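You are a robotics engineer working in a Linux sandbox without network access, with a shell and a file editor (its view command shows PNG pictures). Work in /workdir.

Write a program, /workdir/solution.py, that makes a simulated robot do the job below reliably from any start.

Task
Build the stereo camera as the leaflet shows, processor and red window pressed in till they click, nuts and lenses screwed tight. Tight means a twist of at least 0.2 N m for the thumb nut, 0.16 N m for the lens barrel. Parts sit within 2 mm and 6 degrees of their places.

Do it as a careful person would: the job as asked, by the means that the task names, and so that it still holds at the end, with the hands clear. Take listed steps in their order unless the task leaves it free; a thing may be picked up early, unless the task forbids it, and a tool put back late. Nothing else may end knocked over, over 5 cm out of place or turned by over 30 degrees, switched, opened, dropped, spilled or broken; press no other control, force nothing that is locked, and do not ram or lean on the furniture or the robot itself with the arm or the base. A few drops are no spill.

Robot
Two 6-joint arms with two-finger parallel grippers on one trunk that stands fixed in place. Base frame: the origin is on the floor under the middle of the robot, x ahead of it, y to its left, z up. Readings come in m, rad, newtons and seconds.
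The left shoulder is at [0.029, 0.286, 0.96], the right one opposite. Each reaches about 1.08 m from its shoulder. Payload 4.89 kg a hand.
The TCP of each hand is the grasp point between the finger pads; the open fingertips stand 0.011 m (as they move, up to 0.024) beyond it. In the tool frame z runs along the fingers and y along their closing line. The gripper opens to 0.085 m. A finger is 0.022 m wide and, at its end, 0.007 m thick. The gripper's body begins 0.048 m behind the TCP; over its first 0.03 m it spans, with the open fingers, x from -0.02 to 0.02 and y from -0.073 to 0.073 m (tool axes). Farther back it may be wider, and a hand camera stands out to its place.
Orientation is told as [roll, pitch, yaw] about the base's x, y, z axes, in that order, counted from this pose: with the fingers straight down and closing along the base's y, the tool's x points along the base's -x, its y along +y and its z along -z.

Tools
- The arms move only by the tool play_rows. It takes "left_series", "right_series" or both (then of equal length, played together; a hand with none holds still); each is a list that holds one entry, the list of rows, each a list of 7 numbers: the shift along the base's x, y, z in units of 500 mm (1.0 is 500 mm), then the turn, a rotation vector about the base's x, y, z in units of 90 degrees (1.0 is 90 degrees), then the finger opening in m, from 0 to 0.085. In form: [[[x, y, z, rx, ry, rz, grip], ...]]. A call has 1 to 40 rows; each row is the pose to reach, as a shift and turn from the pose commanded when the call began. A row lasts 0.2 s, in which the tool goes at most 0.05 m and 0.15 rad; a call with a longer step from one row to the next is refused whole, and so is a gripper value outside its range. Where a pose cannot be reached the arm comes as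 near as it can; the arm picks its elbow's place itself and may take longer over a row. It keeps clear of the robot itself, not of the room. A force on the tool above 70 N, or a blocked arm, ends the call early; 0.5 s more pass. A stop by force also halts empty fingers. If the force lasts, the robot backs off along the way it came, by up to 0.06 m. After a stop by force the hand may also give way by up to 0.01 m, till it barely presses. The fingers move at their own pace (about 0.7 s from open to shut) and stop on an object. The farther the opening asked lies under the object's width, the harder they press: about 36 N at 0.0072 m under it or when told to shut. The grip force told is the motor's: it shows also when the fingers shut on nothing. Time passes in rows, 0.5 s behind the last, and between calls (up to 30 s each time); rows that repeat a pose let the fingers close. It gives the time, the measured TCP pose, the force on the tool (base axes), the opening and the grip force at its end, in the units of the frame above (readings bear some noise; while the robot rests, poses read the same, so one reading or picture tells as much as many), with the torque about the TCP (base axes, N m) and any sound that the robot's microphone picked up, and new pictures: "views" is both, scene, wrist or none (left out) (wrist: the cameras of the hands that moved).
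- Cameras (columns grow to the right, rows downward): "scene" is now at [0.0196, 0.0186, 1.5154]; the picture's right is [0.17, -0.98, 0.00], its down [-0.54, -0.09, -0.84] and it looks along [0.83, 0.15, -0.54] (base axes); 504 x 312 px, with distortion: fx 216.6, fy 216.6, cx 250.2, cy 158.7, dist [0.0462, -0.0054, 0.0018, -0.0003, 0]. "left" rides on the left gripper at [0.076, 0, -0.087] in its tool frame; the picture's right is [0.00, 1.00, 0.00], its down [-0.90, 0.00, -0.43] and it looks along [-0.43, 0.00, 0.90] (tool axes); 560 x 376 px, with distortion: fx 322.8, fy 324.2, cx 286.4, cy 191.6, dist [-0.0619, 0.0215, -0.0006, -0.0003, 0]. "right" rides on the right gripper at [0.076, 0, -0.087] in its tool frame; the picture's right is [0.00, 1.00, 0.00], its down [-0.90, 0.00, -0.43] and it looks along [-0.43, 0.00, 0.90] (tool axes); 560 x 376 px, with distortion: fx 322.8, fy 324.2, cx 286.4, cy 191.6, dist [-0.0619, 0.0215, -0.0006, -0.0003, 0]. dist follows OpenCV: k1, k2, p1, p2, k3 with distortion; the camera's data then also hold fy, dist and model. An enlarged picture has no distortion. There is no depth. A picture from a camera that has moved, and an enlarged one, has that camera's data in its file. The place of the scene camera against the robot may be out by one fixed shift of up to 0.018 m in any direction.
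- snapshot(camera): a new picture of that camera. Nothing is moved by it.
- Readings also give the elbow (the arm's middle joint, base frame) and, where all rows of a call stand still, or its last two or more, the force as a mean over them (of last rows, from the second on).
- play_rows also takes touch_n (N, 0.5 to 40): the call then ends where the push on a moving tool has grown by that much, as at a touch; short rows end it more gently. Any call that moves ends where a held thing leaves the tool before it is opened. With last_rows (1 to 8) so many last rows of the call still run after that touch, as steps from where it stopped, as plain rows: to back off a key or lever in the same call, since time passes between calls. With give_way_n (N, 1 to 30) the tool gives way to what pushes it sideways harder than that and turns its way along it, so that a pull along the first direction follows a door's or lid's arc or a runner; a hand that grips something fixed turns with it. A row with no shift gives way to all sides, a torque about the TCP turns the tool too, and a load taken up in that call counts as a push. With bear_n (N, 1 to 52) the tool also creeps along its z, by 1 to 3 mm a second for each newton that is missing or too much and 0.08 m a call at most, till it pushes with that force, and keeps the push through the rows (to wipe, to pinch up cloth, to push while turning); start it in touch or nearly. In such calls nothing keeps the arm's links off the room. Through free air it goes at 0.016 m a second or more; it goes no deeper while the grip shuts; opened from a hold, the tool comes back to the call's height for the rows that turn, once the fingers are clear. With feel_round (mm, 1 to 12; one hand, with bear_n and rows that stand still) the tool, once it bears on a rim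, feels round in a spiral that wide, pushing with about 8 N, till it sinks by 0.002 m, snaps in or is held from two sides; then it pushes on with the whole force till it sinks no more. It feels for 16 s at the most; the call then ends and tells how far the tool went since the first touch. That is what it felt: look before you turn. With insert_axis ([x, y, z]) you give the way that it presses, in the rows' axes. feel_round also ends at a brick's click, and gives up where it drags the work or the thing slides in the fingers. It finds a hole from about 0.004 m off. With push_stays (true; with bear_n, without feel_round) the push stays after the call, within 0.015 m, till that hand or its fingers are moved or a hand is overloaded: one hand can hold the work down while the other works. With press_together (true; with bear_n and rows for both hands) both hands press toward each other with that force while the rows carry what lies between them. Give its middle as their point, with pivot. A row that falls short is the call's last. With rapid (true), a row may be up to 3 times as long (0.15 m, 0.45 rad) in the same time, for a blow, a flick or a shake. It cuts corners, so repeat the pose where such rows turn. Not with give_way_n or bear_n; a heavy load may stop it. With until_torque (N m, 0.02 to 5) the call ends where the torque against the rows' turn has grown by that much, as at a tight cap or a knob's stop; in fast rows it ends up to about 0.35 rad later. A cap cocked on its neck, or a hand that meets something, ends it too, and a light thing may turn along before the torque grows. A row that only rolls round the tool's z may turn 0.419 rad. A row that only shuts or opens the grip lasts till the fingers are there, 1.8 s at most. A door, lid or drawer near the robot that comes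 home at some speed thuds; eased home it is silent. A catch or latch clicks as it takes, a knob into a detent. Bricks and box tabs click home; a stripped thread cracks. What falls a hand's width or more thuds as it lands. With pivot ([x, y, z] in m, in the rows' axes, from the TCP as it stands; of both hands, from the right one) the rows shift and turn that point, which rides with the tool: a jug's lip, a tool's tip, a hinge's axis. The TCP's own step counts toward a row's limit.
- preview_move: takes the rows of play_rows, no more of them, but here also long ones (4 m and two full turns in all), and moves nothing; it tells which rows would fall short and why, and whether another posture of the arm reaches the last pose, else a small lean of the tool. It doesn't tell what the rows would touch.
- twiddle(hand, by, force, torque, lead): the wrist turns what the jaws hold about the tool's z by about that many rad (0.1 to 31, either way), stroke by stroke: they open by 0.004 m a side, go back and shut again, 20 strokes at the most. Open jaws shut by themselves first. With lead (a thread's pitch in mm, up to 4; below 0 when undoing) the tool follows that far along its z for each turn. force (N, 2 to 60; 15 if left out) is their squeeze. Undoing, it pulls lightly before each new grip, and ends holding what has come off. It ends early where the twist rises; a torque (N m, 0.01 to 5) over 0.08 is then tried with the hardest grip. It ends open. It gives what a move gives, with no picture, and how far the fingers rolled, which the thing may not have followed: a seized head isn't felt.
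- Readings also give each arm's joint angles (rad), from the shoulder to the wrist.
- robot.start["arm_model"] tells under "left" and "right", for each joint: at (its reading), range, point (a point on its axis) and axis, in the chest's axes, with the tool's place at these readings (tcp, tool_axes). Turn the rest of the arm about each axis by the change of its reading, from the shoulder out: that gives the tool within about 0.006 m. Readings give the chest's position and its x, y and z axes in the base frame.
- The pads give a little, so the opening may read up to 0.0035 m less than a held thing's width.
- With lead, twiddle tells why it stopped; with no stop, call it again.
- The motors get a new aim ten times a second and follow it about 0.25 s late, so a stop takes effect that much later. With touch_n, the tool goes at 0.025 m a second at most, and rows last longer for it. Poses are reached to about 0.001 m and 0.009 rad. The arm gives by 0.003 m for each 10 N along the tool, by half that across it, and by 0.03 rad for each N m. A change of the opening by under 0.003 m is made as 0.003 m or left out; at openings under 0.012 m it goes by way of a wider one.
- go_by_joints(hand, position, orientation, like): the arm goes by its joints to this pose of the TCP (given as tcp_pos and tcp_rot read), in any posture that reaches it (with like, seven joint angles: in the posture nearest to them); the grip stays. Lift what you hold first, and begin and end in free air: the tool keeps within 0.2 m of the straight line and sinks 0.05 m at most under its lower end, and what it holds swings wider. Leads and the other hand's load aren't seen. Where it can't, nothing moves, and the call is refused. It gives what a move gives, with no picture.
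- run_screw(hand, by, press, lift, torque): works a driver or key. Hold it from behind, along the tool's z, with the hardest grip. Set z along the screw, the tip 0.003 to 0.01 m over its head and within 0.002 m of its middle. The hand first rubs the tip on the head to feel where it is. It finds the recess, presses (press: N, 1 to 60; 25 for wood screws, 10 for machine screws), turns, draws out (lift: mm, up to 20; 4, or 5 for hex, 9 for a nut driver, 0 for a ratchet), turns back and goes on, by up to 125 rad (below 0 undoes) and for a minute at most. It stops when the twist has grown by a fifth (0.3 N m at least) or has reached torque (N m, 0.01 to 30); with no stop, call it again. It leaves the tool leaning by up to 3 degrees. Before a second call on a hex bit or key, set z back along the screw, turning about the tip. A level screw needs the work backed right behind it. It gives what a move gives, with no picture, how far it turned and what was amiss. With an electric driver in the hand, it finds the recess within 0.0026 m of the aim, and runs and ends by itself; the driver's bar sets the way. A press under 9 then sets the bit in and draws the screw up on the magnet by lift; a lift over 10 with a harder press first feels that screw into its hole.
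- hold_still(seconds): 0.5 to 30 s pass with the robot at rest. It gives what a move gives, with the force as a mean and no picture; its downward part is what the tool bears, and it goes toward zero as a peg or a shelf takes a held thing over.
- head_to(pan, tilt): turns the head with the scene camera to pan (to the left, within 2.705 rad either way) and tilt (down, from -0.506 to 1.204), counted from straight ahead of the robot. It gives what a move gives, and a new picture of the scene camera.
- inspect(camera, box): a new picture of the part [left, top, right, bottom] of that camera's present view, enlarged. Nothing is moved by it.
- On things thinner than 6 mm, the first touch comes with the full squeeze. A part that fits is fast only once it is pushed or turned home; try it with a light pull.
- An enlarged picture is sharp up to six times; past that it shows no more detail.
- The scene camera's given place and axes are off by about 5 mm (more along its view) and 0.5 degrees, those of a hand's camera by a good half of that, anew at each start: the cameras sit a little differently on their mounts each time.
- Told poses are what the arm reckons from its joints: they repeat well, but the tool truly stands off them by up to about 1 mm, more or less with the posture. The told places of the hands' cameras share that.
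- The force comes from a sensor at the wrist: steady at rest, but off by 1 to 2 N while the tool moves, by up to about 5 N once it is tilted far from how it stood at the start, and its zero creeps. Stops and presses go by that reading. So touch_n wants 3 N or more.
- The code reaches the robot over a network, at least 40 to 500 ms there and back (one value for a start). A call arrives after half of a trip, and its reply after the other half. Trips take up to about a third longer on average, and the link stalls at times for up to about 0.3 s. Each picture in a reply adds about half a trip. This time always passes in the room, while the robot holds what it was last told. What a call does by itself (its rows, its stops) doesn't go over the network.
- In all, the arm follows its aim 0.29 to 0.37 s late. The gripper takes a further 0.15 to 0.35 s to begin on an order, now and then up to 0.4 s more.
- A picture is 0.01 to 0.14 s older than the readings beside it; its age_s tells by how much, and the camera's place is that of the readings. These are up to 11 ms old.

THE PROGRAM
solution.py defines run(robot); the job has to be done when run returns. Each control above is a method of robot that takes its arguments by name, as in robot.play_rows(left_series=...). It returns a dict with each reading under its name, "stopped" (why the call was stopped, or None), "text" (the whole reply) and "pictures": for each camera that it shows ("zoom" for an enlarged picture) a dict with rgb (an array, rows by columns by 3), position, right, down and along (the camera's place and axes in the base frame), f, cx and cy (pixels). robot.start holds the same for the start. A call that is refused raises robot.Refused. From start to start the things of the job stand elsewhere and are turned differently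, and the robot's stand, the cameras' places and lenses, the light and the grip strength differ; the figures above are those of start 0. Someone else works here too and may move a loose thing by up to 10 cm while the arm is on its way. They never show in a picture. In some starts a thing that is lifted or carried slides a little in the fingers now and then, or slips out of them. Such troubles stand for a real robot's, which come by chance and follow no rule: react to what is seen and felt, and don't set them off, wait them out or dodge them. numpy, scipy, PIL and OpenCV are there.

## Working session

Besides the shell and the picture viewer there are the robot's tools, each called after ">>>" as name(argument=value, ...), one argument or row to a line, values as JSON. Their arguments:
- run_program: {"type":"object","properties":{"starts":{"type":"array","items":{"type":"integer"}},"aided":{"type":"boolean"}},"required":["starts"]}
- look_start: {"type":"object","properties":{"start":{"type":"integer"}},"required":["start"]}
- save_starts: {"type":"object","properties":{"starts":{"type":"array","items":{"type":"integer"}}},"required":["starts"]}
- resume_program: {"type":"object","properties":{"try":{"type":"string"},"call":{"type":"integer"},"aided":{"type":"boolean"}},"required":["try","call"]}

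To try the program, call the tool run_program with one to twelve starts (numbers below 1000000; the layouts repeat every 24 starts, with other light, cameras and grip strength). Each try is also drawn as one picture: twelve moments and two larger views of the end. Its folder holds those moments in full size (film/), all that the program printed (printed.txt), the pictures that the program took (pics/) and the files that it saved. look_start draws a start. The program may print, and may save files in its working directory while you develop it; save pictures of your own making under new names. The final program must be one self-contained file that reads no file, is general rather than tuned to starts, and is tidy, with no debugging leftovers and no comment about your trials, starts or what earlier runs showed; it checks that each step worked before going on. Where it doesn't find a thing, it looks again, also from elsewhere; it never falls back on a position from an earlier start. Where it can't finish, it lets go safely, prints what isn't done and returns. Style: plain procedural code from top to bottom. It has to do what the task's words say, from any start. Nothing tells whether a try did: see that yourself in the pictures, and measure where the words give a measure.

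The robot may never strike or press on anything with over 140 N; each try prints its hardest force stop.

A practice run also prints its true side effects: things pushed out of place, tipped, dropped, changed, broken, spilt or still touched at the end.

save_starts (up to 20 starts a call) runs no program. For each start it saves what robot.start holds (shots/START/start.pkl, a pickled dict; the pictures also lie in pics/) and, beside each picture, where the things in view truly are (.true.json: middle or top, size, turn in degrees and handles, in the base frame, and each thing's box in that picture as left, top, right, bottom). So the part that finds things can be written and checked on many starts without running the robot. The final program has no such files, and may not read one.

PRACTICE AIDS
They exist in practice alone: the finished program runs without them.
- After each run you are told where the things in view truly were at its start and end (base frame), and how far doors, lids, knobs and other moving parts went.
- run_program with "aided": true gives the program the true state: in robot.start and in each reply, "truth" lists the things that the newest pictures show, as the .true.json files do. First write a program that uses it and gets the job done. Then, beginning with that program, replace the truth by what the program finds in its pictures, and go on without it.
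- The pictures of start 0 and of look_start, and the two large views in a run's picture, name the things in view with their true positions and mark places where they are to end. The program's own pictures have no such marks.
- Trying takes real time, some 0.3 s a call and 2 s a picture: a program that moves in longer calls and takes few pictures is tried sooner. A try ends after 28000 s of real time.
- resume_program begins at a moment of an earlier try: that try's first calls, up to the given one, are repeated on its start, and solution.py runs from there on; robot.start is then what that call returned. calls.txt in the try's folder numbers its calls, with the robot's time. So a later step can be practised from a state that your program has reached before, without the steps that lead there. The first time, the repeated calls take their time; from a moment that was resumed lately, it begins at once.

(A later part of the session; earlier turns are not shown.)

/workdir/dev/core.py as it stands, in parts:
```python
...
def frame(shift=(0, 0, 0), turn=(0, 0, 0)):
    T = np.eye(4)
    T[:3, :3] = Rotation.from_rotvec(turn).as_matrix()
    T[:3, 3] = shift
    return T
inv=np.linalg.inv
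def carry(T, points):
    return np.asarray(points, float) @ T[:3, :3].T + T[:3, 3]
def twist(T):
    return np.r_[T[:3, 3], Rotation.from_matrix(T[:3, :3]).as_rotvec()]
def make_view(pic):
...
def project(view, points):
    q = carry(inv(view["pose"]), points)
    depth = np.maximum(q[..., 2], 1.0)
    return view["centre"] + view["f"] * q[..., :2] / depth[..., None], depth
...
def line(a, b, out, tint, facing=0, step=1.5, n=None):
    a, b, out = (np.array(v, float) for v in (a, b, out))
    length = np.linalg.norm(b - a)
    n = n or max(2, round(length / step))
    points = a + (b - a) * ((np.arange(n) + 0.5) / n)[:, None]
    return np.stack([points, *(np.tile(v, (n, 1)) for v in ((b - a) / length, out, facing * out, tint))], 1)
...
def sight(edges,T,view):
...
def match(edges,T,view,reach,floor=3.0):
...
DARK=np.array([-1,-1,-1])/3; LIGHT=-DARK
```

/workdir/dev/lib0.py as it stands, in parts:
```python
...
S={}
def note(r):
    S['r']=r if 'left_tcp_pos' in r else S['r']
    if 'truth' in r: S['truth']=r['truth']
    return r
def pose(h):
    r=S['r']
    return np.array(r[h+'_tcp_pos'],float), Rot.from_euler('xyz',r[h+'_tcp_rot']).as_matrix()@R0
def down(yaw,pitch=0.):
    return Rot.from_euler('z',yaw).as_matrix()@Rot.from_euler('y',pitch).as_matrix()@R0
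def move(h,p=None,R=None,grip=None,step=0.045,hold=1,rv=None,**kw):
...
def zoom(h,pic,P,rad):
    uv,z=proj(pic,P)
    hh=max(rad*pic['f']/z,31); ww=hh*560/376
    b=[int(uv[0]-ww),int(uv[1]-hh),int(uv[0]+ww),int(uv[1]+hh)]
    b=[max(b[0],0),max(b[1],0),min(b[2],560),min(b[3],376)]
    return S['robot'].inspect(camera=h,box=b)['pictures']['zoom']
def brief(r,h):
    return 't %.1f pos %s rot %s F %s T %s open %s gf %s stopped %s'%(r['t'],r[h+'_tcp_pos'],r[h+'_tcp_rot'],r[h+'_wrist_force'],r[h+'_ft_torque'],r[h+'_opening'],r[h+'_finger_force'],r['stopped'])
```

View /workdir/pics/m1.png

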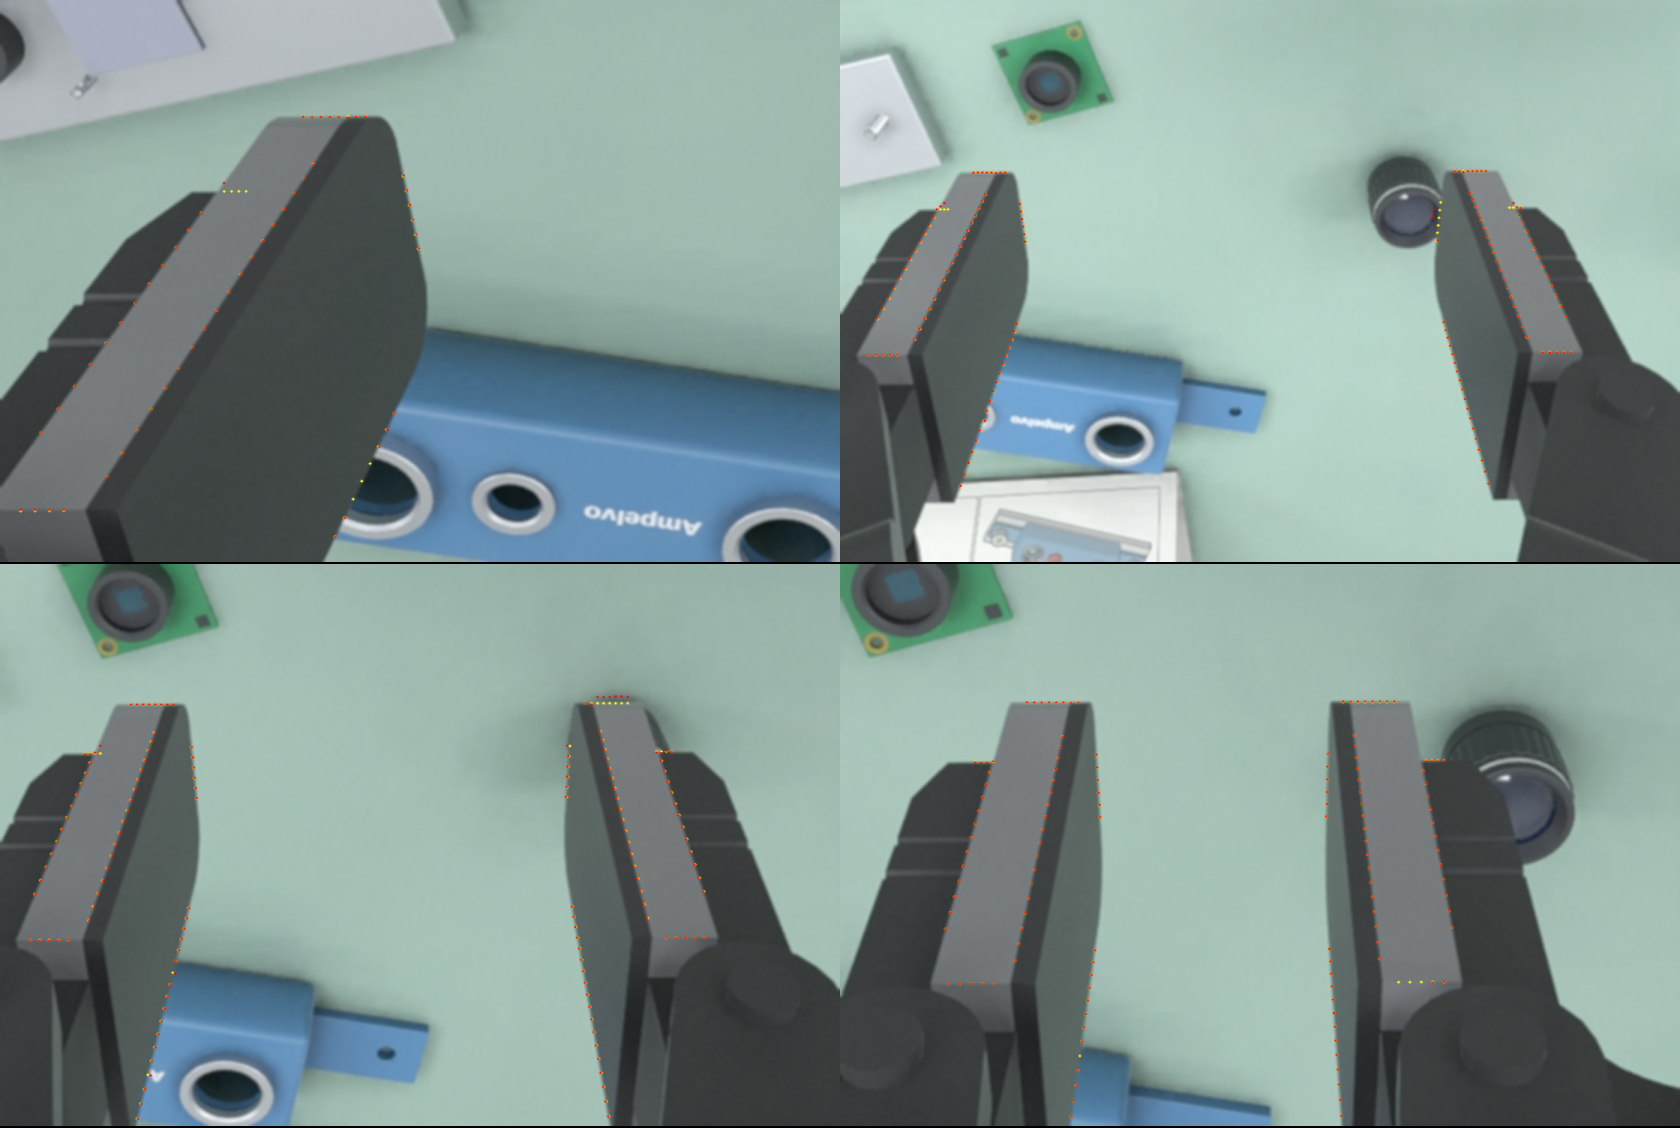

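```bash
cd /workdir; cat > dev/e4.py <<'E'
def run(robot):
    S['robot']=robot; note(robot.start)
    truth=robot.start['truth']
    log=[]
    def rec(name,h,z,t=None):
        log.append(dict(name=name,hand=h,zoom=z,pose=pose(h),open=S['r'][h+'_opening'],truth=t))
    for h,sg in (('left',1),('right',-1)):
        o='left' if h=='right' else 'right'
        move(o,[0.5,-sg*0.45,1.0],down(0))
        r=move(h,[0.68,sg*0.3,0.95],down(0),views='wrist'); pic=r['pictures'][h]
        p,R=pose(h)
        for s in (1,-1): rec('finger',h,zoom(h,pic,p+R@[0,s*0.046,-0.008],0.024))
        if h=='left':
            for k in range(12):
                r=note(robot.play_rows(left_series=[[[0.0003/0.5,0,0,0,0,0,0.085]]*2])); print('x+0.3',brief(r,h))
            for k in range(8):
                r=note(robot.play_rows(left_series=[[[0,0.0003/0.5,0,0,0,0,0.085]]*2])); print('y+0.3',brief(r,h))
            for k in range(8):
                r=note(robot.play_rows(left_series=[[[0,0,-0.003/0.5,0,0,0,0.085]]*2])); print('z-3',brief(r,h))
        done=set()
        for t in truth:
            P=np.array(t['centre']); nm=t['name']
            if nm in done or nm=='leaflet' or np.hypot(P[0]-0.06,P[1]-sg*0.42)>0.9: continue
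            if (P[1]>0.0)!=(h=='left') and nm not in('front cover','back plate'): continue
            done.add(nm)
            spots=[P]
            u=np.array([np.cos(np.radians(t['yaw'])),np.sin(np.radians(t['yaw'])),0])
            if nm=='front cover': spots=[P+u*d for d in (-0.1,-0.03,0.035,0.1)]
            if nm=='back plate': spots=[P+u*d for d in (-0.1,0.1)]
            for Q in spots:
                if np.hypot(Q[0]-0.06,Q[1]-sg*0.42)>0.915: continue
                move(h,[Q[0],Q[1],0.84],down(0))
                for d in ((0,0,0),(0,0.03,0),(0,-0.03,0),(0.0,0,0.04),(-0.02,0,0.01)):
                    r=move(h,np.array([Q[0],Q[1],0.795])+d,down(0),hold=2,views='wrist' if not d[0]+d[1]+d[2] else None) if not any(d) else move(h,np.array([Q[0],Q[1],0.795])+d,down(0),hold=2)
                    if not any(d): pic0=r['pictures'][h]; p0=pose(h)[0]
                    pic=dict(pic0,position=pic0['position']+pose(h)[0]-p0)
                    rec(nm,h,zoom(h,pic,Q,min(max(t['size'])*0.75+0.004,0.04)),t)
                move(h,[Q[0],Q[1],0.84],down(0))
    pickle.dump(log,open('log.pkl','wb'))
E
cat dev/lib0.py dev/e4.py > solution.py
```

```text
(no output)
```

>>> run_program(
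  starts=[0,5,6,4],
  aided=true,
)

```text
start 0: the program ran to its end; ended at 307 s after 252 calls; force stops 0; side effects: none; picture: runs/008_start0/film.png
truly, at the start (base frame, m): back plate middle [0.843, 0.052, 0.752], turned -71.0 degrees; sensor board middle [0.708, 0.435, 0.747], turned 56.0 degrees; filter cell middle [0.609, 0.216, 0.747], turned 58.0 degrees; sensor board middle [0.803, -0.385, 0.747], turned -24.0 degrees; filter cell middle [0.737, -0.379, 0.747], turned -157.0 degrees; dot projector middle [0.911, -0.151, 0.752], turned -105.0 degrees; front cover middle [0.698, 0.088, 0.757], turned -102.0 degrees; processor module middle [0.805, 0.389, 0.749], turned 160.0 degrees; thumb nut middle [0.701, -0.217, 0.747], turned -169.0 degrees; projector window middle [0.774, -0.156, 0.748], turned 9.0 degrees; lens barrel middle [0.919, 0.301, 0.756], turned -31.0 degrees; lens barrel middle [0.984, -0.024, 0.756], turned 130.0 degrees
truly, at the end (base frame, m): back plate middle [0.843, 0.052, 0.752], turned -71.0 degrees; sensor board middle [0.708, 0.435, 0.747], turned 56.0 degrees; filter cell middle [0.609, 0.216, 0.747], turned 58.0 degrees; sensor board middle [0.803, -0.385, 0.747], turned -24.0 degrees; filter cell middle [0.737, -0.379, 0.747], turned -157.0 degrees; dot projector middle [0.911, -0.151, 0.752], turned -105.0 degrees; front cover middle [0.698, 0.088, 0.757], turned -102.0 degrees; processor module middle [0.805, 0.389, 0.749], turned 160.0 degrees; thumb nut middle [0.827, 0.305, 0.747], turned 25.0 degrees; thumb nut middle [0.701, -0.217, 0.747], turned -169.0 degrees; projector window middle [0.774, -0.156, 0.748], turned 9.0 degrees; lens barrel middle [0.919, 0.301, 0.756], turned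 -31.0 degrees; lens barrel middle [0.984, -0.024, 0.756], turned 130.0 degrees; leaflet middle [1.162, 0.013, 0.873], turned -88.0 degrees
0.6825, 0.3001, 0.9498] rot [0.0, 0.0, 0.0] F [0.0, -0.8, 0.1] T [0.13, 0.0, 0.0] open 0.0851 gf 0.0 stopped None
x+0.3 t 19.8 pos [0.6835, 0.3003, 0.95] rot [0.0, 0.0, 0.0] F [-0.1, -0.5, 0.0] T [0.09, 0.0, 0.0] open 0.0851 gf 0.0 stopped None
x+0.3 t 21.1 pos [0.6835, 0.3003, 0.95] rot [0.0, 0.0, 0.0] F [0.3, -0.2, -0.2] T [0.04, 0.06, 0.0] open 0.0851 gf 0.0 stopped None
y+0.3 t 22.5 pos [0.6835, 0.3003, 0.95] rot [0.0, 0.0, 0.0] F [0.0, -0.3, -0.3] T [0.06, 0.01, -0.01] open 0.0851 gf 0.1 stopped None
y+0.3 t 23.8 pos [0.6835, 0.3003, 0.95] rot [0.0, 0.0, 0.0] F [0.2, -0.7, -0.1] T [0.12, 0.02, 0.0] open 0.0851 gf 0.1 stopped None
y+0.3 t 25.1 pos [0.6835, 0.3003, 0.95] rot [0.0, 0.0, 0.0] F [0.1, 0.1, -0.1] T [0.01, 0.02, -0.01] open 0.0851 gf 0.0 stopped None
y+0.3 t 26.5 pos [0.6834, 0.3014, 0.9499] rot [0.0, 0.0, 0.0] F [-0.1, -0.3, -0.2] T [0.07, -0.02, 0.0] open 0.0851 gf 0.1 stopped None
y+0.3 t 27.9 pos [0.6834, 0.3013, 0.9499] rot [0.0, 0.0, 0.0] F [0.1, -0.2, -0.1] T [0.06, 0.02, 0.0] open 0.0851 gf 0.1 stopped None
y+0.3 t 29.3 pos [0.6834, 0.3013, 0.9499] rot [0.0, 0.0, 0.0] F [0.1, -0.4, -0.1] T [0.07, 0.01, 0.0] open 0.0851 gf 0.0 stopped None
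y+0.3 t 30.6 pos [0.6833, 0.3013, 0.9498] rot [0.0, 0.0, 0.0] F [0.0, -0.7, 0.1] T [0.12, 0.0, 0.0] open 0.0851 gf 0.0 stopped None
y+0.3 t 32.0 pos [0.6842, 0.3026, 0.9499] rot [0.0, 0.0, 0.0] F [0.3, -0.5, -0.2] T [0.08, 0.03, 0.01] open 0.0851 gf 0.0 stopped None
z-3 t 33.4 pos [0.684, 0.3024, 0.9469] rot [0.0, 0.0, 0.0] F [0.1, -0.7, 0.2] T [0.09, 0.02, 0.01] open 0.0851 gf 0.0 stopped None
z-3 t 34.7 pos [0.684, 0.3024, 0.9441] rot [0.0, 0.0, 0.0] F [-0.2, -0.3, 0.4] T [0.04, -0.04, 0.02] open 0.0851 gf 0.1 stopped None
z-3 t 36.0 pos [0.6843, 0.3024, 0.9408] rot [0.0, 0.0, 0.0] F [0.4, -0.3, 0.3] T [0.05, 0.06, 0.01] open 0.0851 gf 0.1 stopped None
z-3 t 37.4 pos [0.6841, 0.3023, 0.9377] rot [0.0, 0.0, 0.0] F [-0.2, 0.0, 0.3] T [0.03, -0.03, 0.01] open 0.0851 gf 0.0 stopped None
z-3 t 38.8 pos [0.6841, 0.3025, 0.9351] rot [0.0, 0.0, 0.0] F [0.0, -0.1, 0.4] T [0.03, 0.0, 0.02] open 0.0851 gf 0.0 stopped None
z-3 t 40.1 pos [0.6838, 0.3022, 0.9319] rot [0.0, 0.0, 0.0] F [0.0, -0.2, 0.2] T [0.05, -0.02, 0.03] open 0.0851 gf 0.1 stopped None
z-3 t 41.5 pos [0.6841, 0.3023, 0.9289] rot [0.0, 0.0, 0.0] F [0.1, 0.1, 0.8] T [-0.01, 0.0, 0.03] open 0.0851 gf 0.1 stopped None
z-3 t 42.8 pos [0.6843, 0.3023, 0.926] rot [0.0, 0.0, 0.0] F [0.4, 0.1, 0.0] T [0.0, 0.07, 0.03] open 0.0851 gf 0.1 stopped None

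start 5: the program ran to its end; ended at 160 s after 180 calls; force stops 0; side effects: none; picture: runs/008_start5/film.png
truly, at the start (base frame, m): back plate middle [0.819, 0.032, 0.752], turned 104.0 degrees; sensor board middle [0.775, 0.216, 0.747], turned -73.0 degrees; filter cell middle [0.716, 0.177, 0.747], turned -149.0 degrees; sensor board middle [0.661, 0.078, 0.747], turned -149.0 degrees; filter cell middle [0.698, -0.11, 0.747], turned -167.0 degrees; dot projector middle [0.705, -0.238, 0.752], turned -163.0 degrees; front cover middle [0.951, 0.183, 0.757], turned -102.0 degrees; processor module middle [0.659, 0.164, 0.749], turned 31.0 degrees; thumb nut middle [0.647, 0.236, 0.747], turned -47.0 degrees; thumb nut middle [0.801, -0.259, 0.747], turned -161.0 degrees; projector window middle [0.653, -0.035, 0.748], turned 174.0 degrees; lens barrel middle [0.83, 0.372, 0.756], turned 98.0 degrees; lens barrel middle [0.837, -0.169, 0.756], turned -30.0 degrees
truly, at the end (base frame, m): back plate middle [0.819, 0.032, 0.752], turned 104.0 degrees; sensor board middle [0.775, 0.216, 0.747], turned -73.0 degrees; sensor board middle [0.661, 0.078, 0.747], turned -149.0 degrees; front cover middle [0.951, 0.183, 0.757], turned -102.0 degrees; processor module middle [0.659, 0.164, 0.749], turned 31.0 degrees; thumb nut middle [0.647, 0.236, 0.747], turned -47.0 degrees; thumb nut middle [0.801, -0.259, 0.747], turned -161.0 degrees; projector window middle [0.653, -0.035, 0.748], turned 174.0 degrees; lens barrel middle [0.83, 0.372, 0.756], turned 98.0 degrees; lens barrel middle [0.837, -0.169, 0.756], turned -30.0 degrees; leaflet middle [1.13, 0.058, 0.873], turned -86.0 degrees; wooden sleeve middle [0.815, 0.645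, 0.808], turned -90.0 degrees
 [-0.08, 0.07, 0.0] open 0.0853 gf 0.0 stopped None
x+0.3 t 15.6 pos [0.6832, 0.3003, 0.9503] rot [0.0, 0.0, -0.002] F [0.1, 0.7, 0.8] T [-0.1, 0.02, -0.01] open 0.0853 gf 0.0 stopped None
x+0.3 t 16.6 pos [0.6832, 0.3003, 0.9503] rot [0.0, 0.0, -0.002] F [0.3, 0.3, 0.6] T [-0.06, 0.04, -0.01] open 0.0853 gf 0.1 stopped None
y+0.3 t 17.7 pos [0.6832, 0.3003, 0.9503] rot [0.0, 0.0, -0.002] F [0.2, 0.3, 0.7] T [-0.06, 0.03, 0.0] open 0.0853 gf 0.0 stopped None
y+0.3 t 18.8 pos [0.6832, 0.3003, 0.9503] rot [0.0, 0.0, -0.002] F [0.0, 0.3, 0.7] T [-0.05, 0.0, -0.01] open 0.0853 gf 0.0 stopped None
y+0.3 t 19.9 pos [0.6841, 0.3015, 0.9502] rot [0.0, 0.0, -0.002] F [0.1, 0.6, 0.6] T [-0.1, 0.01, -0.01] open 0.0853 gf 0.1 stopped None
y+0.3 t 20.9 pos [0.684, 0.3015, 0.9502] rot [0.0, 0.0, -0.002] F [0.0, 1.0, 0.6] T [-0.16, 0.01, 0.0] open 0.0853 gf 0.1 stopped None
y+0.3 t 22.0 pos [0.684, 0.3015, 0.9502] rot [0.0, 0.0, -0.002] F [0.0, 0.6, 0.8] T [-0.09, 0.01, -0.01] open 0.0853 gf 0.1 stopped None
y+0.3 t 23.1 pos [0.6837, 0.3025, 0.9503] rot [0.0, 0.0, -0.002] F [-0.1, 0.5, 0.2] T [-0.08, -0.01, 0.0] open 0.0853 gf 0.1 stopped None
y+0.3 t 24.1 pos [0.6837, 0.3025, 0.9502] rot [0.0, 0.0, -0.002] F [0.2, 0.6, 0.2] T [-0.1, 0.03, -0.01] open 0.0853 gf 0.0 stopped None
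y+0.3 t 25.2 pos [0.6837, 0.3025, 0.9502] rot [0.0, 0.0, -0.002] F [0.0, 0.6, 0.3] T [-0.1, 0.0, -0.01] open 0.0853 gf 0.0 stopped None
z-3 t 26.3 pos [0.6838, 0.3026, 0.9472] rot [0.0, 0.0, -0.002] F [-0.2, 0.4, -0.4] T [-0.05, -0.02, 0.0] open 0.0853 gf 0.0 stopped None
z-3 t 27.4 pos [0.6839, 0.3025, 0.9442] rot [0.0, 0.0, -0.002] F [-0.3, 0.3, 0.7] T [-0.04, -0.05, -0.01] open 0.0853 gf 0.0 stopped None
z-3 t 28.5 pos [0.6839, 0.3025, 0.941] rot [0.0, 0.0, -0.002] F [0.2, 0.4, 0.5] T [-0.05, 0.03, 0.01] open 0.0853 gf 0.0 stopped None
z-3 t 29.6 pos [0.6838, 0.3022, 0.9378] rot [0.0, 0.0, -0.002] F [0.1, 0.4, 0.3] T [-0.04, 0.03, 0.0] open 0.0853 gf 0.0 stopped None
z-3 t 30.6 pos [0.6836, 0.3023, 0.9351] rot [0.0, 0.0, -0.002] F [0.5, 0.2, 0.2] T [-0.03, 0.07, 0.01] open 0.0853 gf 0.0 stopped None
z-3 t 31.7 pos [0.6838, 0.3025, 0.9318] rot [0.0, 0.0, -0.002] F [0.0, 0.7, 0.2] T [-0.11, 0.01, 0.0] open 0.0853 gf 0.0 stopped None
z-3 t 32.8 pos [0.6839, 0.3026, 0.9288] rot [0.0, 0.0, -0.002] F [0.0, 0.4, 0.5] T [-0.06, 0.0, 0.0] open 0.0853 gf 0.1 stopped None
z-3 t 33.9 pos [0.6836, 0.3033, 0.9257] rot [0.0, 0.0, -0.002] F [0.1, 0.0, 0.4] T [-0.01, 0.02, 0.01] open 0.0853 gf 0.0 stopped None

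start 6: the program ran to its end; ended at 178 s after 204 calls; force stops 0; side effects: none; picture: runs/008_start6/film.png
truly, at the start (base frame, m): back plate middle [0.783, 0.018, 0.752], turned -88.0 degrees; sensor board middle [0.651, 0.042, 0.747], turned 81.0 degrees; filter cell middle [0.679, -0.034, 0.747], turned 136.0 degrees; sensor board middle [0.905, -0.154, 0.747], turned -175.0 degrees; filter cell middle [0.64, -0.336, 0.747], turned -24.0 degrees; dot projector middle [0.902, -0.246, 0.752], turned 157.0 degrees; front cover middle [0.924, 0.094, 0.757], turned 102.0 degrees; processor module middle [0.661, 0.202, 0.749], turned 20.0 degrees; thumb nut middle [0.783, 0.342, 0.747], turned 54.0 degrees; thumb nut middle [0.683, -0.246, 0.747], turned 68.0 degrees; projector window middle [0.651, -0.156, 0.748], turned 137.0 degrees; lens barrel middle [0.916, 0.268, 0.756], turned -84.0 degrees; lens barrel middle [0.748, -0.191, 0.756], turned -23.0 degrees
truly, at the end (base frame, m): back plate middle [0.783, 0.018, 0.752], turned -88.0 degrees; sensor board middle [0.651, 0.042, 0.747], turned 81.0 degrees; filter cell middle [0.679, -0.034, 0.747], turned 136.0 degrees; sensor board middle [0.905, -0.154, 0.747], turned -175.0 degrees; filter cell middle [0.64, -0.336, 0.747], turned -24.0 degrees; dot projector middle [0.902, -0.246, 0.752], turned 157.0 degrees; front cover middle [0.924, 0.094, 0.757], turned 102.0 degrees; processor module middle [0.661, 0.202, 0.749], turned 20.0 degrees; thumb nut middle [0.783, 0.342, 0.747], turned 54.0 degrees; thumb nut middle [0.683, -0.246, 0.747], turned 68.0 degrees; projector window middle [0.651, -0.156, 0.748], turned 137.0 degrees; lens barrel middle [0.916, 0.268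, 0.756], turned -84.0 degrees; lens barrel middle [0.748, -0.191, 0.756], turned -23.0 degrees
 pos [0.683, 0.3, 0.9496] rot [0.0, 0.0, 0.0] F [0.0, -0.4, 0.2] T [0.02, 0.01, 0.0] open 0.0851 gf 0.2 stopped None
x+0.3 t 15.2 pos [0.683, 0.3, 0.9496] rot [0.0, 0.0, 0.0] F [-0.1, -1.1, 0.4] T [0.12, -0.01, 0.0] open 0.0851 gf 0.0 stopped None
x+0.3 t 16.3 pos [0.683, 0.3001, 0.9496] rot [0.0, 0.0, 0.0] F [0.1, -1.0, 0.4] T [0.11, 0.03, 0.0] open 0.0851 gf 0.0 stopped None
y+0.3 t 17.3 pos [0.683, 0.3, 0.9496] rot [0.0, 0.0, 0.0] F [-0.2, -0.8, 0.4] T [0.08, -0.02, -0.01] open 0.0851 gf 0.0 stopped None
y+0.3 t 18.4 pos [0.683, 0.3, 0.9496] rot [0.0, 0.0, 0.0] F [-0.1, -0.4, 0.2] T [0.02, 0.0, 0.0] open 0.0851 gf 0.0 stopped None
y+0.3 t 19.4 pos [0.6839, 0.3011, 0.9496] rot [0.0, 0.0, 0.0] F [-0.2, 0.0, 0.4] T [-0.02, -0.04, 0.0] open 0.0851 gf 0.0 stopped None
y+0.3 t 20.5 pos [0.6839, 0.3011, 0.9496] rot [0.0, 0.0, 0.0] F [0.0, 0.0, 0.1] T [-0.02, 0.0, 0.0] open 0.0851 gf 0.1 stopped None
y+0.3 t 21.5 pos [0.6839, 0.3011, 0.9496] rot [0.0, 0.0, 0.0] F [0.1, 0.3, 0.2] T [-0.06, 0.02, -0.01] open 0.0851 gf 0.0 stopped None
y+0.3 t 22.6 pos [0.6837, 0.3023, 0.9497] rot [0.0, 0.0, 0.0] F [0.2, -0.2, 0.2] T [-0.01, 0.02, 0.01] open 0.0851 gf 0.0 stopped None
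y+0.3 t 23.6 pos [0.6837, 0.3023, 0.9497] rot [0.0, 0.0, 0.0] F [0.3, -0.1, 0.3] T [-0.02, 0.03, 0.01] open 0.0851 gf 0.1 stopped None
y+0.3 t 24.6 pos [0.6837, 0.3023, 0.9497] rot [0.0, 0.0, 0.0] F [0.3, -0.7, 0.0] T [0.07, 0.05, 0.01] open 0.0851 gf 0.1 stopped None
z-3 t 25.7 pos [0.6839, 0.3022, 0.9466] rot [0.0, 0.0, 0.0] F [0.5, -0.3, 0.6] T [0.02, 0.09, 0.01] open 0.0851 gf 0.1 stopped None
z-3 t 26.7 pos [0.6839, 0.3021, 0.9437] rot [0.0, 0.0, 0.0] F [0.2, -0.2, 0.3] T [-0.01, 0.04, 0.0] open 0.0851 gf 0.1 stopped None
z-3 t 27.8 pos [0.6838, 0.3021, 0.9404] rot [0.0, 0.0, 0.0] F [0.2, -0.3, 0.4] T [0.0, 0.03, 0.01] open 0.0851 gf 0.0 stopped None
z-3 t 28.8 pos [0.6838, 0.303, 0.9377] rot [0.0, 0.0, 0.0] F [0.4, -0.1, 0.2] T [0.0, 0.06, 0.02] open 0.0851 gf 0.0 stopped None
z-3 t 29.9 pos [0.6838, 0.3029, 0.9343] rot [0.0, 0.0, 0.0] F [0.0, -0.2, 0.4] T [0.0, 0.01, 0.02] open 0.0851 gf 0.2 stopped None
z-3 t 30.9 pos [0.6836, 0.3027, 0.9317] rot [0.0, 0.0, 0.0] F [0.3, 0.1, 0.6] T [-0.04, 0.05, 0.02] open 0.0851 gf 0.1 stopped None
z-3 t 31.9 pos [0.6836, 0.3028, 0.9286] rot [0.0, 0.0, 0.0] F [0.4, -0.4, 0.4] T [0.04, 0.07, 0.03] open 0.0851 gf 0.0 stopped None
z-3 t 33.0 pos [0.6835, 0.3027, 0.926] rot [0.0, 0.0, 0.0] F [0.7, 0.0, -0.2] T [-0.01, 0.11, 0.01] open 0.0851 gf 0.0 stopped None

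start 4: the program ran to its end; ended at 219 s after 228 calls; force stops 0; side effects: none; picture: runs/008_start4/film.png
truly, at the start (base frame, m): back plate middle [0.798, 0.115, 0.752], turned -96.0 degrees; sensor board middle [0.689, 0.239, 0.747], turned 164.0 degrees; filter cell middle [0.724, 0.182, 0.747], turned 113.0 degrees; sensor board middle [0.658, -0.148, 0.747], turned -152.0 degrees; filter cell middle [0.892, -0.193, 0.747], turned -105.0 degrees; dot projector middle [0.617, 0.035, 0.752], turned -36.0 degrees; front cover middle [0.919, 0.263, 0.757], turned 77.0 degrees; processor module middle [0.632, 0.467, 0.749], turned 15.0 degrees; thumb nut middle [0.737, 0.302, 0.747], turned 31.0 degrees; thumb nut middle [0.737, -0.152, 0.747], turned -162.0 degrees; projector window middle [0.784, -0.105, 0.748], turned 137.0 degrees; lens barrel middle [0.798, 0.306, 0.756], turned 54.0 degrees; lens barrel middle [0.922, 0.01, 0.756], turned 143.0 degrees
truly, at the end (base frame, m): back plate middle [0.798, 0.115, 0.752], turned -96.0 degrees; sensor board middle [0.663, 0.301, 0.747], turned -179.0 degrees; filter cell middle [0.724, 0.182, 0.747], turned 113.0 degrees; sensor board middle [0.658, -0.148, 0.747], turned -152.0 degrees; filter cell middle [0.892, -0.193, 0.747], turned -105.0 degrees; dot projector middle [0.617, 0.035, 0.752], turned -36.0 degrees; front cover middle [0.919, 0.263, 0.757], turned 77.0 degrees; processor module middle [0.632, 0.467, 0.749], turned 15.0 degrees; thumb nut middle [0.737, 0.302, 0.747], turned 31.0 degrees; thumb nut middle [0.737, -0.152, 0.747], turned -162.0 degrees; projector window middle [0.784, -0.105, 0.748], turned 137.0 degrees; lens barrel middle [0.798, 0.306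, 0.756], turned 54.0 degrees; lens barrel middle [0.922, 0.01, 0.756], turned 143.0 degrees; leaflet middle [1.168, 0.078, 0.873], turned -94.0 degrees
.4, -0.3, -0.2] T [0.02, -0.04, 0.01] open 0.0853 gf 0.1 stopped None
x+0.3 t 16.2 pos [0.6828, 0.3005, 0.9501] rot [0.0, 0.002, 0.0] F [-0.2, -0.2, 0.1] T [0.0, -0.02, 0.01] open 0.0853 gf 0.0 stopped None
x+0.3 t 17.4 pos [0.6837, 0.3009, 0.9499] rot [0.0, 0.002, 0.0] F [-0.2, -0.3, 0.2] T [0.01, -0.01, 0.0] open 0.0853 gf 0.0 stopped None
y+0.3 t 18.5 pos [0.6837, 0.3009, 0.9499] rot [0.0, 0.002, 0.0] F [-0.3, 0.0, -0.1] T [-0.03, -0.04, 0.01] open 0.0853 gf 0.0 stopped None
y+0.3 t 19.6 pos [0.6837, 0.3009, 0.9499] rot [0.0, 0.002, 0.0] F [-0.4, -0.1, 0.2] T [-0.01, -0.05, 0.01] open 0.0853 gf 0.0 stopped None
y+0.3 t 20.7 pos [0.6837, 0.3009, 0.9499] rot [0.0, 0.002, 0.0] F [-0.3, 0.0, 0.0] T [-0.03, -0.03, 0.0] open 0.0853 gf 0.0 stopped None
y+0.3 t 21.9 pos [0.6837, 0.3015, 0.95] rot [0.0, 0.0, 0.0] F [-0.1, -0.4, 0.1] T [0.04, -0.02, 0.01] open 0.0853 gf 0.1 stopped None
y+0.3 t 23.0 pos [0.6837, 0.3015, 0.9499] rot [0.0, 0.002, 0.0] F [-0.1, -0.4, 0.3] T [0.04, -0.01, 0.0] open 0.0853 gf 0.0 stopped None
y+0.3 t 24.1 pos [0.6837, 0.3015, 0.9499] rot [0.0, 0.002, 0.0] F [-0.1, -0.2, 0.2] T [0.01, -0.02, 0.01] open 0.0853 gf 0.2 stopped None
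y+0.3 t 25.2 pos [0.6834, 0.3028, 0.95] rot [0.0, 0.0, 0.0] F [0.2, -0.6, 0.3] T [0.06, 0.02, 0.0] open 0.0853 gf 0.0 stopped None
y+0.3 t 26.3 pos [0.6834, 0.3028, 0.95] rot [0.0, 0.002, 0.0] F [-0.1, -0.6, 0.4] T [0.07, 0.0, 0.0] open 0.0853 gf 0.1 stopped None
z-3 t 27.5 pos [0.6835, 0.3028, 0.947] rot [0.0, 0.0, 0.0] F [-0.3, 0.0, 0.6] T [-0.02, -0.04, 0.01] open 0.0853 gf 0.0 stopped None
z-3 t 28.6 pos [0.6833, 0.3027, 0.9437] rot [0.0, 0.002, 0.0] F [0.1, -0.1, 0.8] T [0.01, 0.02, 0.01] open 0.0853 gf 0.1 stopped None
z-3 t 29.7 pos [0.6834, 0.3027, 0.9409] rot [0.0, 0.002, 0.0] F [0.3, -0.1, 0.2] T [0.01, 0.04, 0.02] open 0.0853 gf 0.1 stopped None
z-3 t 30.8 pos [0.6833, 0.3025, 0.9379] rot [0.0, 0.002, 0.0] F [0.1, 0.1, 0.4] T [-0.01, 0.02, 0.01] open 0.0853 gf 0.1 stopped None
z-3 t 31.9 pos [0.6832, 0.3025, 0.9349] rot [0.0, 0.002, 0.0] F [0.0, -0.1, 0.7] T [0.0, 0.01, 0.0] open 0.0853 gf 0.1 stopped None
z-3 t 33.1 pos [0.6833, 0.3027, 0.9317] rot [0.0, 0.002, 0.0] F [0.1, -0.2, 0.5] T [0.02, 0.02, 0.01] open 0.0853 gf 0.1 stopped None
z-3 t 34.2 pos [0.6832, 0.3025, 0.9288] rot [0.0, 0.002, 0.0] F [0.1, -0.3, 0.5] T [0.03, 0.01, 0.02] open 0.0853 gf 0.0 stopped None
z-3 t 35.3 pos [0.6833, 0.3027, 0.9256] rot [0.0, 0.002, 0.0] F [0.2, 0.0, 0.6] T [-0.01, 0.04, 0.0] open 0.0853 gf 0.0 stopped None
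```

```bash
cd /workdir; cat runs/008_start0/printed.txt | cut -c1-70;  head -12 runs/008_start5/printed.txt | cut -c1-70
```

```text
x+0.3 t 6.2 pos [0.68, 0.2999, 0.9496] rot [0.0, 0.0, 0.0] F [0.1, -0.
x+0.3 t 7.6 pos [0.6809, 0.3001, 0.9498] rot [0.0, 0.0, 0.0] F [0.1, -
x+0.3 t 8.9 pos [0.6809, 0.3001, 0.9498] rot [0.0, 0.0, 0.0] F [0.2, -
x+0.3 t 10.3 pos [0.6809, 0.3001, 0.9498] rot [0.0, 0.0, 0.0] F [0.2, 
x+0.3 t 11.7 pos [0.6818, 0.3003, 0.9498] rot [0.0, 0.0, 0.0] F [0.2, 
x+0.3 t 13.0 pos [0.6818, 0.3003, 0.9498] rot [0.0, 0.0, 0.0] F [0.4, 
x+0.3 t 14.4 pos [0.6818, 0.3003, 0.9499] rot [0.0, 0.0, 0.0] F [0.2, 
x+0.3 t 15.7 pos [0.6826, 0.3002, 0.9498] rot [0.0, 0.0, 0.0] F [-0.6,
x+0.3 t 17.1 pos [0.6826, 0.3001, 0.9499] rot [0.0, 0.0, 0.0] F [-0.1,
x+0.3 t 18.4 pos [0.6825, 0.3001, 0.9498] rot [0.0, 0.0, 0.0] F [0.0, 
x+0.3 t 19.8 pos [0.6835, 0.3003, 0.95] rot [0.0, 0.0, 0.0] F [-0.1, -
x+0.3 t 21.1 pos [0.6835, 0.3003, 0.95] rot [0.0, 0.0, 0.0] F [0.3, -0
y+0.3 t 22.5 pos [0.6835, 0.3003, 0.95] rot [0.0, 0.0, 0.0] F [0.0, -0
y+0.3 t 23.8 pos [0.6835, 0.3003, 0.95] rot [0.0, 0.0, 0.0] F [0.2, -0
y+0.3 t 25.1 pos [0.6835, 0.3003, 0.95] rot [0.0, 0.0, 0.0] F [0.1, 0.
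y+0.3 t 26.5 pos [0.6834, 0.3014, 0.9499] rot [0.0, 0.0, 0.0] F [-0.1,
y+0.3 t 27.9 pos [0.6834, 0.3013, 0.9499] rot [0.0, 0.0, 0.0] F [0.1, 
y+0.3 t 29.3 pos [0.6834, 0.3013, 0.9499] rot [0.0, 0.0, 0.0] F [0.1, 
y+0.3 t 30.6 pos [0.6833, 0.3013, 0.9498] rot [0.0, 0.0, 0.0] F [0.0, 
y+0.3 t 32.0 pos [0.6842, 0.3026, 0.9499] rot [0.0, 0.0, 0.0] F [0.3, 
z-3 t 33.4 pos [0.684, 0.3024, 0.9469] rot [0.0, 0.0, 0.0] F [0.1, -0.
z-3 t 34.7 pos [0.684, 0.3024, 0.9441] rot [0.0, 0.0, 0.0] F [-0.2, -0
z-3 t 36.0 pos [0.6843, 0.3024, 0.9408] rot [0.0, 0.0, 0.0] F [0.4, -0
z-3 t 37.4 pos [0.6841, 0.3023, 0.9377] rot [0.0, 0.0, 0.0] F [-0.2, 0
z-3 t 38.8 pos [0.6841, 0.3025, 0.9351] rot [0.0, 0.0, 0.0] F [0.0, -0
z-3 t 40.1 pos [0.6838, 0.3022, 0.9319] rot [0.0, 0.0, 0.0] F [0.0, -0
z-3 t 41.5 pos [0.6841, 0.3023, 0.9289] rot [0.0, 0.0, 0.0] F [0.1, 0.
z-3 t 42.8 pos [0.6843, 0.3023, 0.926] rot [0.0, 0.0, 0.0] F [0.4, 0.1
x+0.3 t 4.8 pos [0.6801, 0.2999, 0.9504] rot [0.0, 0.0, -0.002] F [-0.
x+0.3 t 5.9 pos [0.6801, 0.2999, 0.9504] rot [0.0, 0.0, -0.002] F [-1.
x+0.3 t 7.0 pos [0.6812, 0.3003, 0.9503] rot [0.0, 0.0, -0.002] F [-0.
x+0.3 t 8.0 pos [0.6812, 0.3003, 0.9503] rot [0.0, 0.0, -0.002] F [0.1
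x+0.3 t 9.1 pos [0.6812, 0.3003, 0.9503] rot [0.0, 0.0, -0.002] F [-0.
x+0.3 t 10.2 pos [0.682, 0.3003, 0.9504] rot [0.0, 0.0, -0.002] F [0.2
x+0.3 t 11.2 pos [0.682, 0.3003, 0.9504] rot [0.0, 0.0, -0.002] F [-0.
x+0.3 t 12.3 pos [0.682, 0.3003, 0.9504] rot [0.0, 0.0, -0.002] F [0.2
x+0.3 t 13.4 pos [0.682, 0.3003, 0.9504] rot [0.0, 0.0, -0.002] F [0.5
x+0.3 t 14.5 pos [0.6832, 0.3003, 0.9503] rot [0.0, 0.0, -0.002] F [0.
x+0.3 t 15.6 pos [0.6832, 0.3003, 0.9503] rot [0.0, 0.0, -0.002] F [0.
x+0.3 t 16.6 pos [0.6832, 0.3003, 0.9503] rot [0.0, 0.0, -0.002] F [0.
```

```bash
cd /workdir; cat >> dev/core.py <<'E'
def tip_reach(w): return np.interp(w,[0,20,40,60,72,85],[24.2,24.2,22.6,19.0,15.7,10.95])
def finger_edges(w):
    tip=tip_reach(w); a=w/2; e=[]
    for s in (1,-1):
        e+=[line((10.95,s*(a+1.55),tip-36),(10.95,s*(a+1.55),tip-8),-s*Y,LIGHT,n=18),
            line((10.95,s*(a+6.58),tip-33),(10.95,s*(a+6.58),tip-13),s*Y,LIGHT,n=12),
            line((-10.95,s*a,tip-36),(-10.95,s*a,tip-8),-s*Y,DARK,n=18),
            line((-4,s*a,tip),(4,s*a,tip),-s*Y,DARK,n=6),
            line((9.5,s*(a+1.5),tip-1.28),(9.5,s*(a+5.8),tip-1.28),Z,DARK,n=10),
            line((10.95,s*(a+2.2),tip-37.4),(10.95,s*(a+5.8),tip-37.4),-Z,LIGHT,n=6)]
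    return np.concatenate(e)
def search(edges,views,poses,shifts,grain):
    best=(-1e9,None)
    imgs=[]
    for v in views:
        px=v['f']/project(v,carry(poses[0],edges[:,0].mean(0)))[1]
        imgs.append((cv2.GaussianBlur(v['img'],(0,0),max(0.4*grain*px,0.3)),max(grain*px*0.7,1)))
    for T in poses:
        score=np.zeros(len(shifts))
        for v,(img,d) in zip(views,imgs):
            ok,_,normal,_=sight(edges,T,v)
            if not ok.any(): continue
            at=project(v,carry(T,edges[ok,0])[None]+shifts[:,None])[0]
            side=[cv2.remap(img,(at+s*d*normal[ok]).astype(np.float32),None,cv2.INTER_LINEAR,borderMode=cv2.BORDER_REPLICATE) for s in (-1,1)]
            score+=np.tanh(np.einsum('knc,nc->kn',side[0]-side[1],edges[ok,4])/25).sum(1)
        k=score.argmax()
        if score[k]>best[0]: best=(score[k],frame(shifts[k])@T)
    return best[1]
def grid(*spans,step=1.0):
    ax=[np.arange(-np.floor(s/step),np.floor(s/step)+1)*step for s in spans]
    return np.stack(np.meshgrid(*ax),-1).reshape(-1,len(spans))
def fit(edges,views,T,sigma,reaches=(1.5,1.0,0.6,0.4),prior=None):
    prior=T if prior is None else prior
    sigma=np.array(sigma,float)
    for reach in reaches:
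        ms=[match(edges,T,v,reach) for v in views]
        for _ in range(4):
            J,r=[],[]
            for v,(idx,tg,nr,_) in zip(views,ms):
                P=edges[idx,0]; C=inv(v['pose'])@T; q=carry(C,P)
                r.append(np.sum((v['centre']+v['f']*q[:,:2]/q[:,2:]-tg)*nr,1)*q[:,2]/v['f'])
                g=np.column_stack([nr,-np.sum(nr*q[:,:2],1)/q[:,2]])@C[:3,:3]
                J.append(np.hstack([g,np.cross(P,g)]))
            J,r=np.concatenate(J),np.concatenate(r)
            w=1/(1+(r/(reach/4))**2)**2/0.15**2
            step=np.linalg.solve(J.T@(J*w[:,None])+np.diag(sigma**-2),-J.T@(w*r)-twist(inv(prior)@T)/sigma**2)
            T=T@frame(step[:3],step[3:])
    n=sum(sight(edges,T,v)[0].sum() for v in views)
    return T,np.sum(np.abs(r)<0.2)/max(n,1),np.median(np.abs(r)) if len(r) else 9
def toolT(l):
    T=np.eye(4); T[:3,:3]=l['pose'][1]; T[:3,3]=l['pose'][0]*1000; return T
def calibrate(ls):
    vs=[]
    for l in ls:
        v=make_view(l['zoom']); v['pose']=inv(toolT(l))@v['pose']; vs.append(v)
    for v in vs: v['pose']=vs[0]['pose']
    E=finger_edges(ls[0]['open']*1000)
    sh=grid(8,8,16,step=1.0)@vs[0]['pose'][:3,:3].T
    T=search(E[::2],vs,[np.eye(4)],sh,1.0)
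    T,q,m=fit(E,vs,T,[10,10,10,.01,.01,.01],(1.5,1,0.6,0.4,0.3))
    return inv(T)@vs[0]['pose'],q,m,twist(T)
E
cat > dev/g_parts.py <<'E'
import sys; sys.path.insert(0,'dev')
from core import *; from mont import mont
import pickle,time
from scipy.optimize import least_squares
np.set_printoptions(suppress=True,linewidth=200,precision=2)
sets={}
for st in (0,5,6,4):
    L=pickle.load(open(f'runs/008_start{st}/log.pkl','rb'))
    for h in ('left','right'):
        t0=time.time()
        M,q,m,tw=calibrate([l for l in L if l['name']=='finger' and l['hand']==h]); print(st,h,q,m,tw*[1,1,1,1000,1000,1000],time.time()-t0)
        ls=[l for l in L if l['name']!='finger' and l['hand']==h]
        for i in range(0,len(ls),5):
            t=ls[i]['truth']; vs=[]
            for l in ls[i:i+5]:
                v=make_view(l['zoom']); v['pose']=toolT(l)@M; v['img']=v['img'].round().astype(np.uint8); vs.append(v)
            sets.setdefault(t['name'],[]).append(dict(st=st,h=h,views=vs,T=frame([t['centre'][0]*1000,t['centre'][1]*1000,740],Z*np.radians(t['yaw']))))
for k,s in sets.items(): pickle.dump(s,open('dev/set_%s.pkl'%k.split()[-1],'wb')); print(k,[(x['st'],x['h']) for x in s])
E
time python3 dev/g_parts.py
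```

```text
0 left 1.0 0.01099642906980637 [ 2.29 -1.97 -0.14  1.82  4.34  3.25] 1.6556763648986816
0 right 1.0 0.012028974938611946 [ 2.31 -0.78  1.45  0.93  1.49  8.  ] 1.1435458660125732
5 left 0.9857142857142858 0.009674289373106978 [ 0.38 -3.97 -0.91  5.24 -2.83  1.29] 0.26186323165893555
5 right 0.9714285714285714 0.01250504115849411 [-0.46  2.39  4.21 -0.63 -6.99  3.66] 0.1717832088470459
6 left 0.9857142857142858 0.006585690572382131 [ 1.9  -1.05  3.24 -1.27 -6.31  2.74] 0.42799949645996094
6 right 0.9191176470588235 0.007554799341390808 [ 3.41  0.18 -6.94 -1.45 -4.07 -0.62] 0.11944174766540527
4 left 1.0 0.011163134759099509 [-1.14  2.89 -1.73  2.88 -2.63 -4.07] 0.2934412956237793
4 right 1.0 0.016665846473967683 [ 3.01 -0.37  3.3   5.49 -3.03 -0.99] 0.23985648155212402
back plate [(0, 'left'), (5, 'left'), (5, 'right'), (6, 'left'), (6, 'left'), (6, 'right'), (6, 'right'), (4, 'left'), (4, 'left')]
sensor board [(0, 'left'), (0, 'right'), (5, 'left'), (6, 'left'), (6, 'right'), (4, 'left'), (4, 'right')]
filter cell [(0, 'left'), (0, 'right'), (5, 'left'), (5, 'right'), (6, 'right'), (4, 'left'), (4, 'right')]
front cover [(0, 'left'), (0, 'left'), (0, 'left'), (0, 'left'), (0, 'right'), (0, 'right'), (0, 'right'), (0, 'right'), (4, 'left'), (4, 'left'), (4, 'left'), (4, 'left')]
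processor module [(0, 'left'), (5, 'left'), (6, 'left'), (4, 'left')]
lens barrel [(0, 'left'), (5, 'left'), (5, 'right'), (6, 'left'), (6, 'right'), (4, 'left')]
dot projector [(0, 'right'), (5, 'right'), (6, 'right'), (4, 'left')]
thumb nut [(0, 'right'), (5, 'left'), (5, 'right'), (6, 'left'), (6, 'right'), (4, 'left'), (4, 'right')]
projector window [(0, 'right'), (5, 'right'), (6, 'right'), (4, 'right')]
real	0m13.823s
user	0m3.248s
sys	0m10.844s
```

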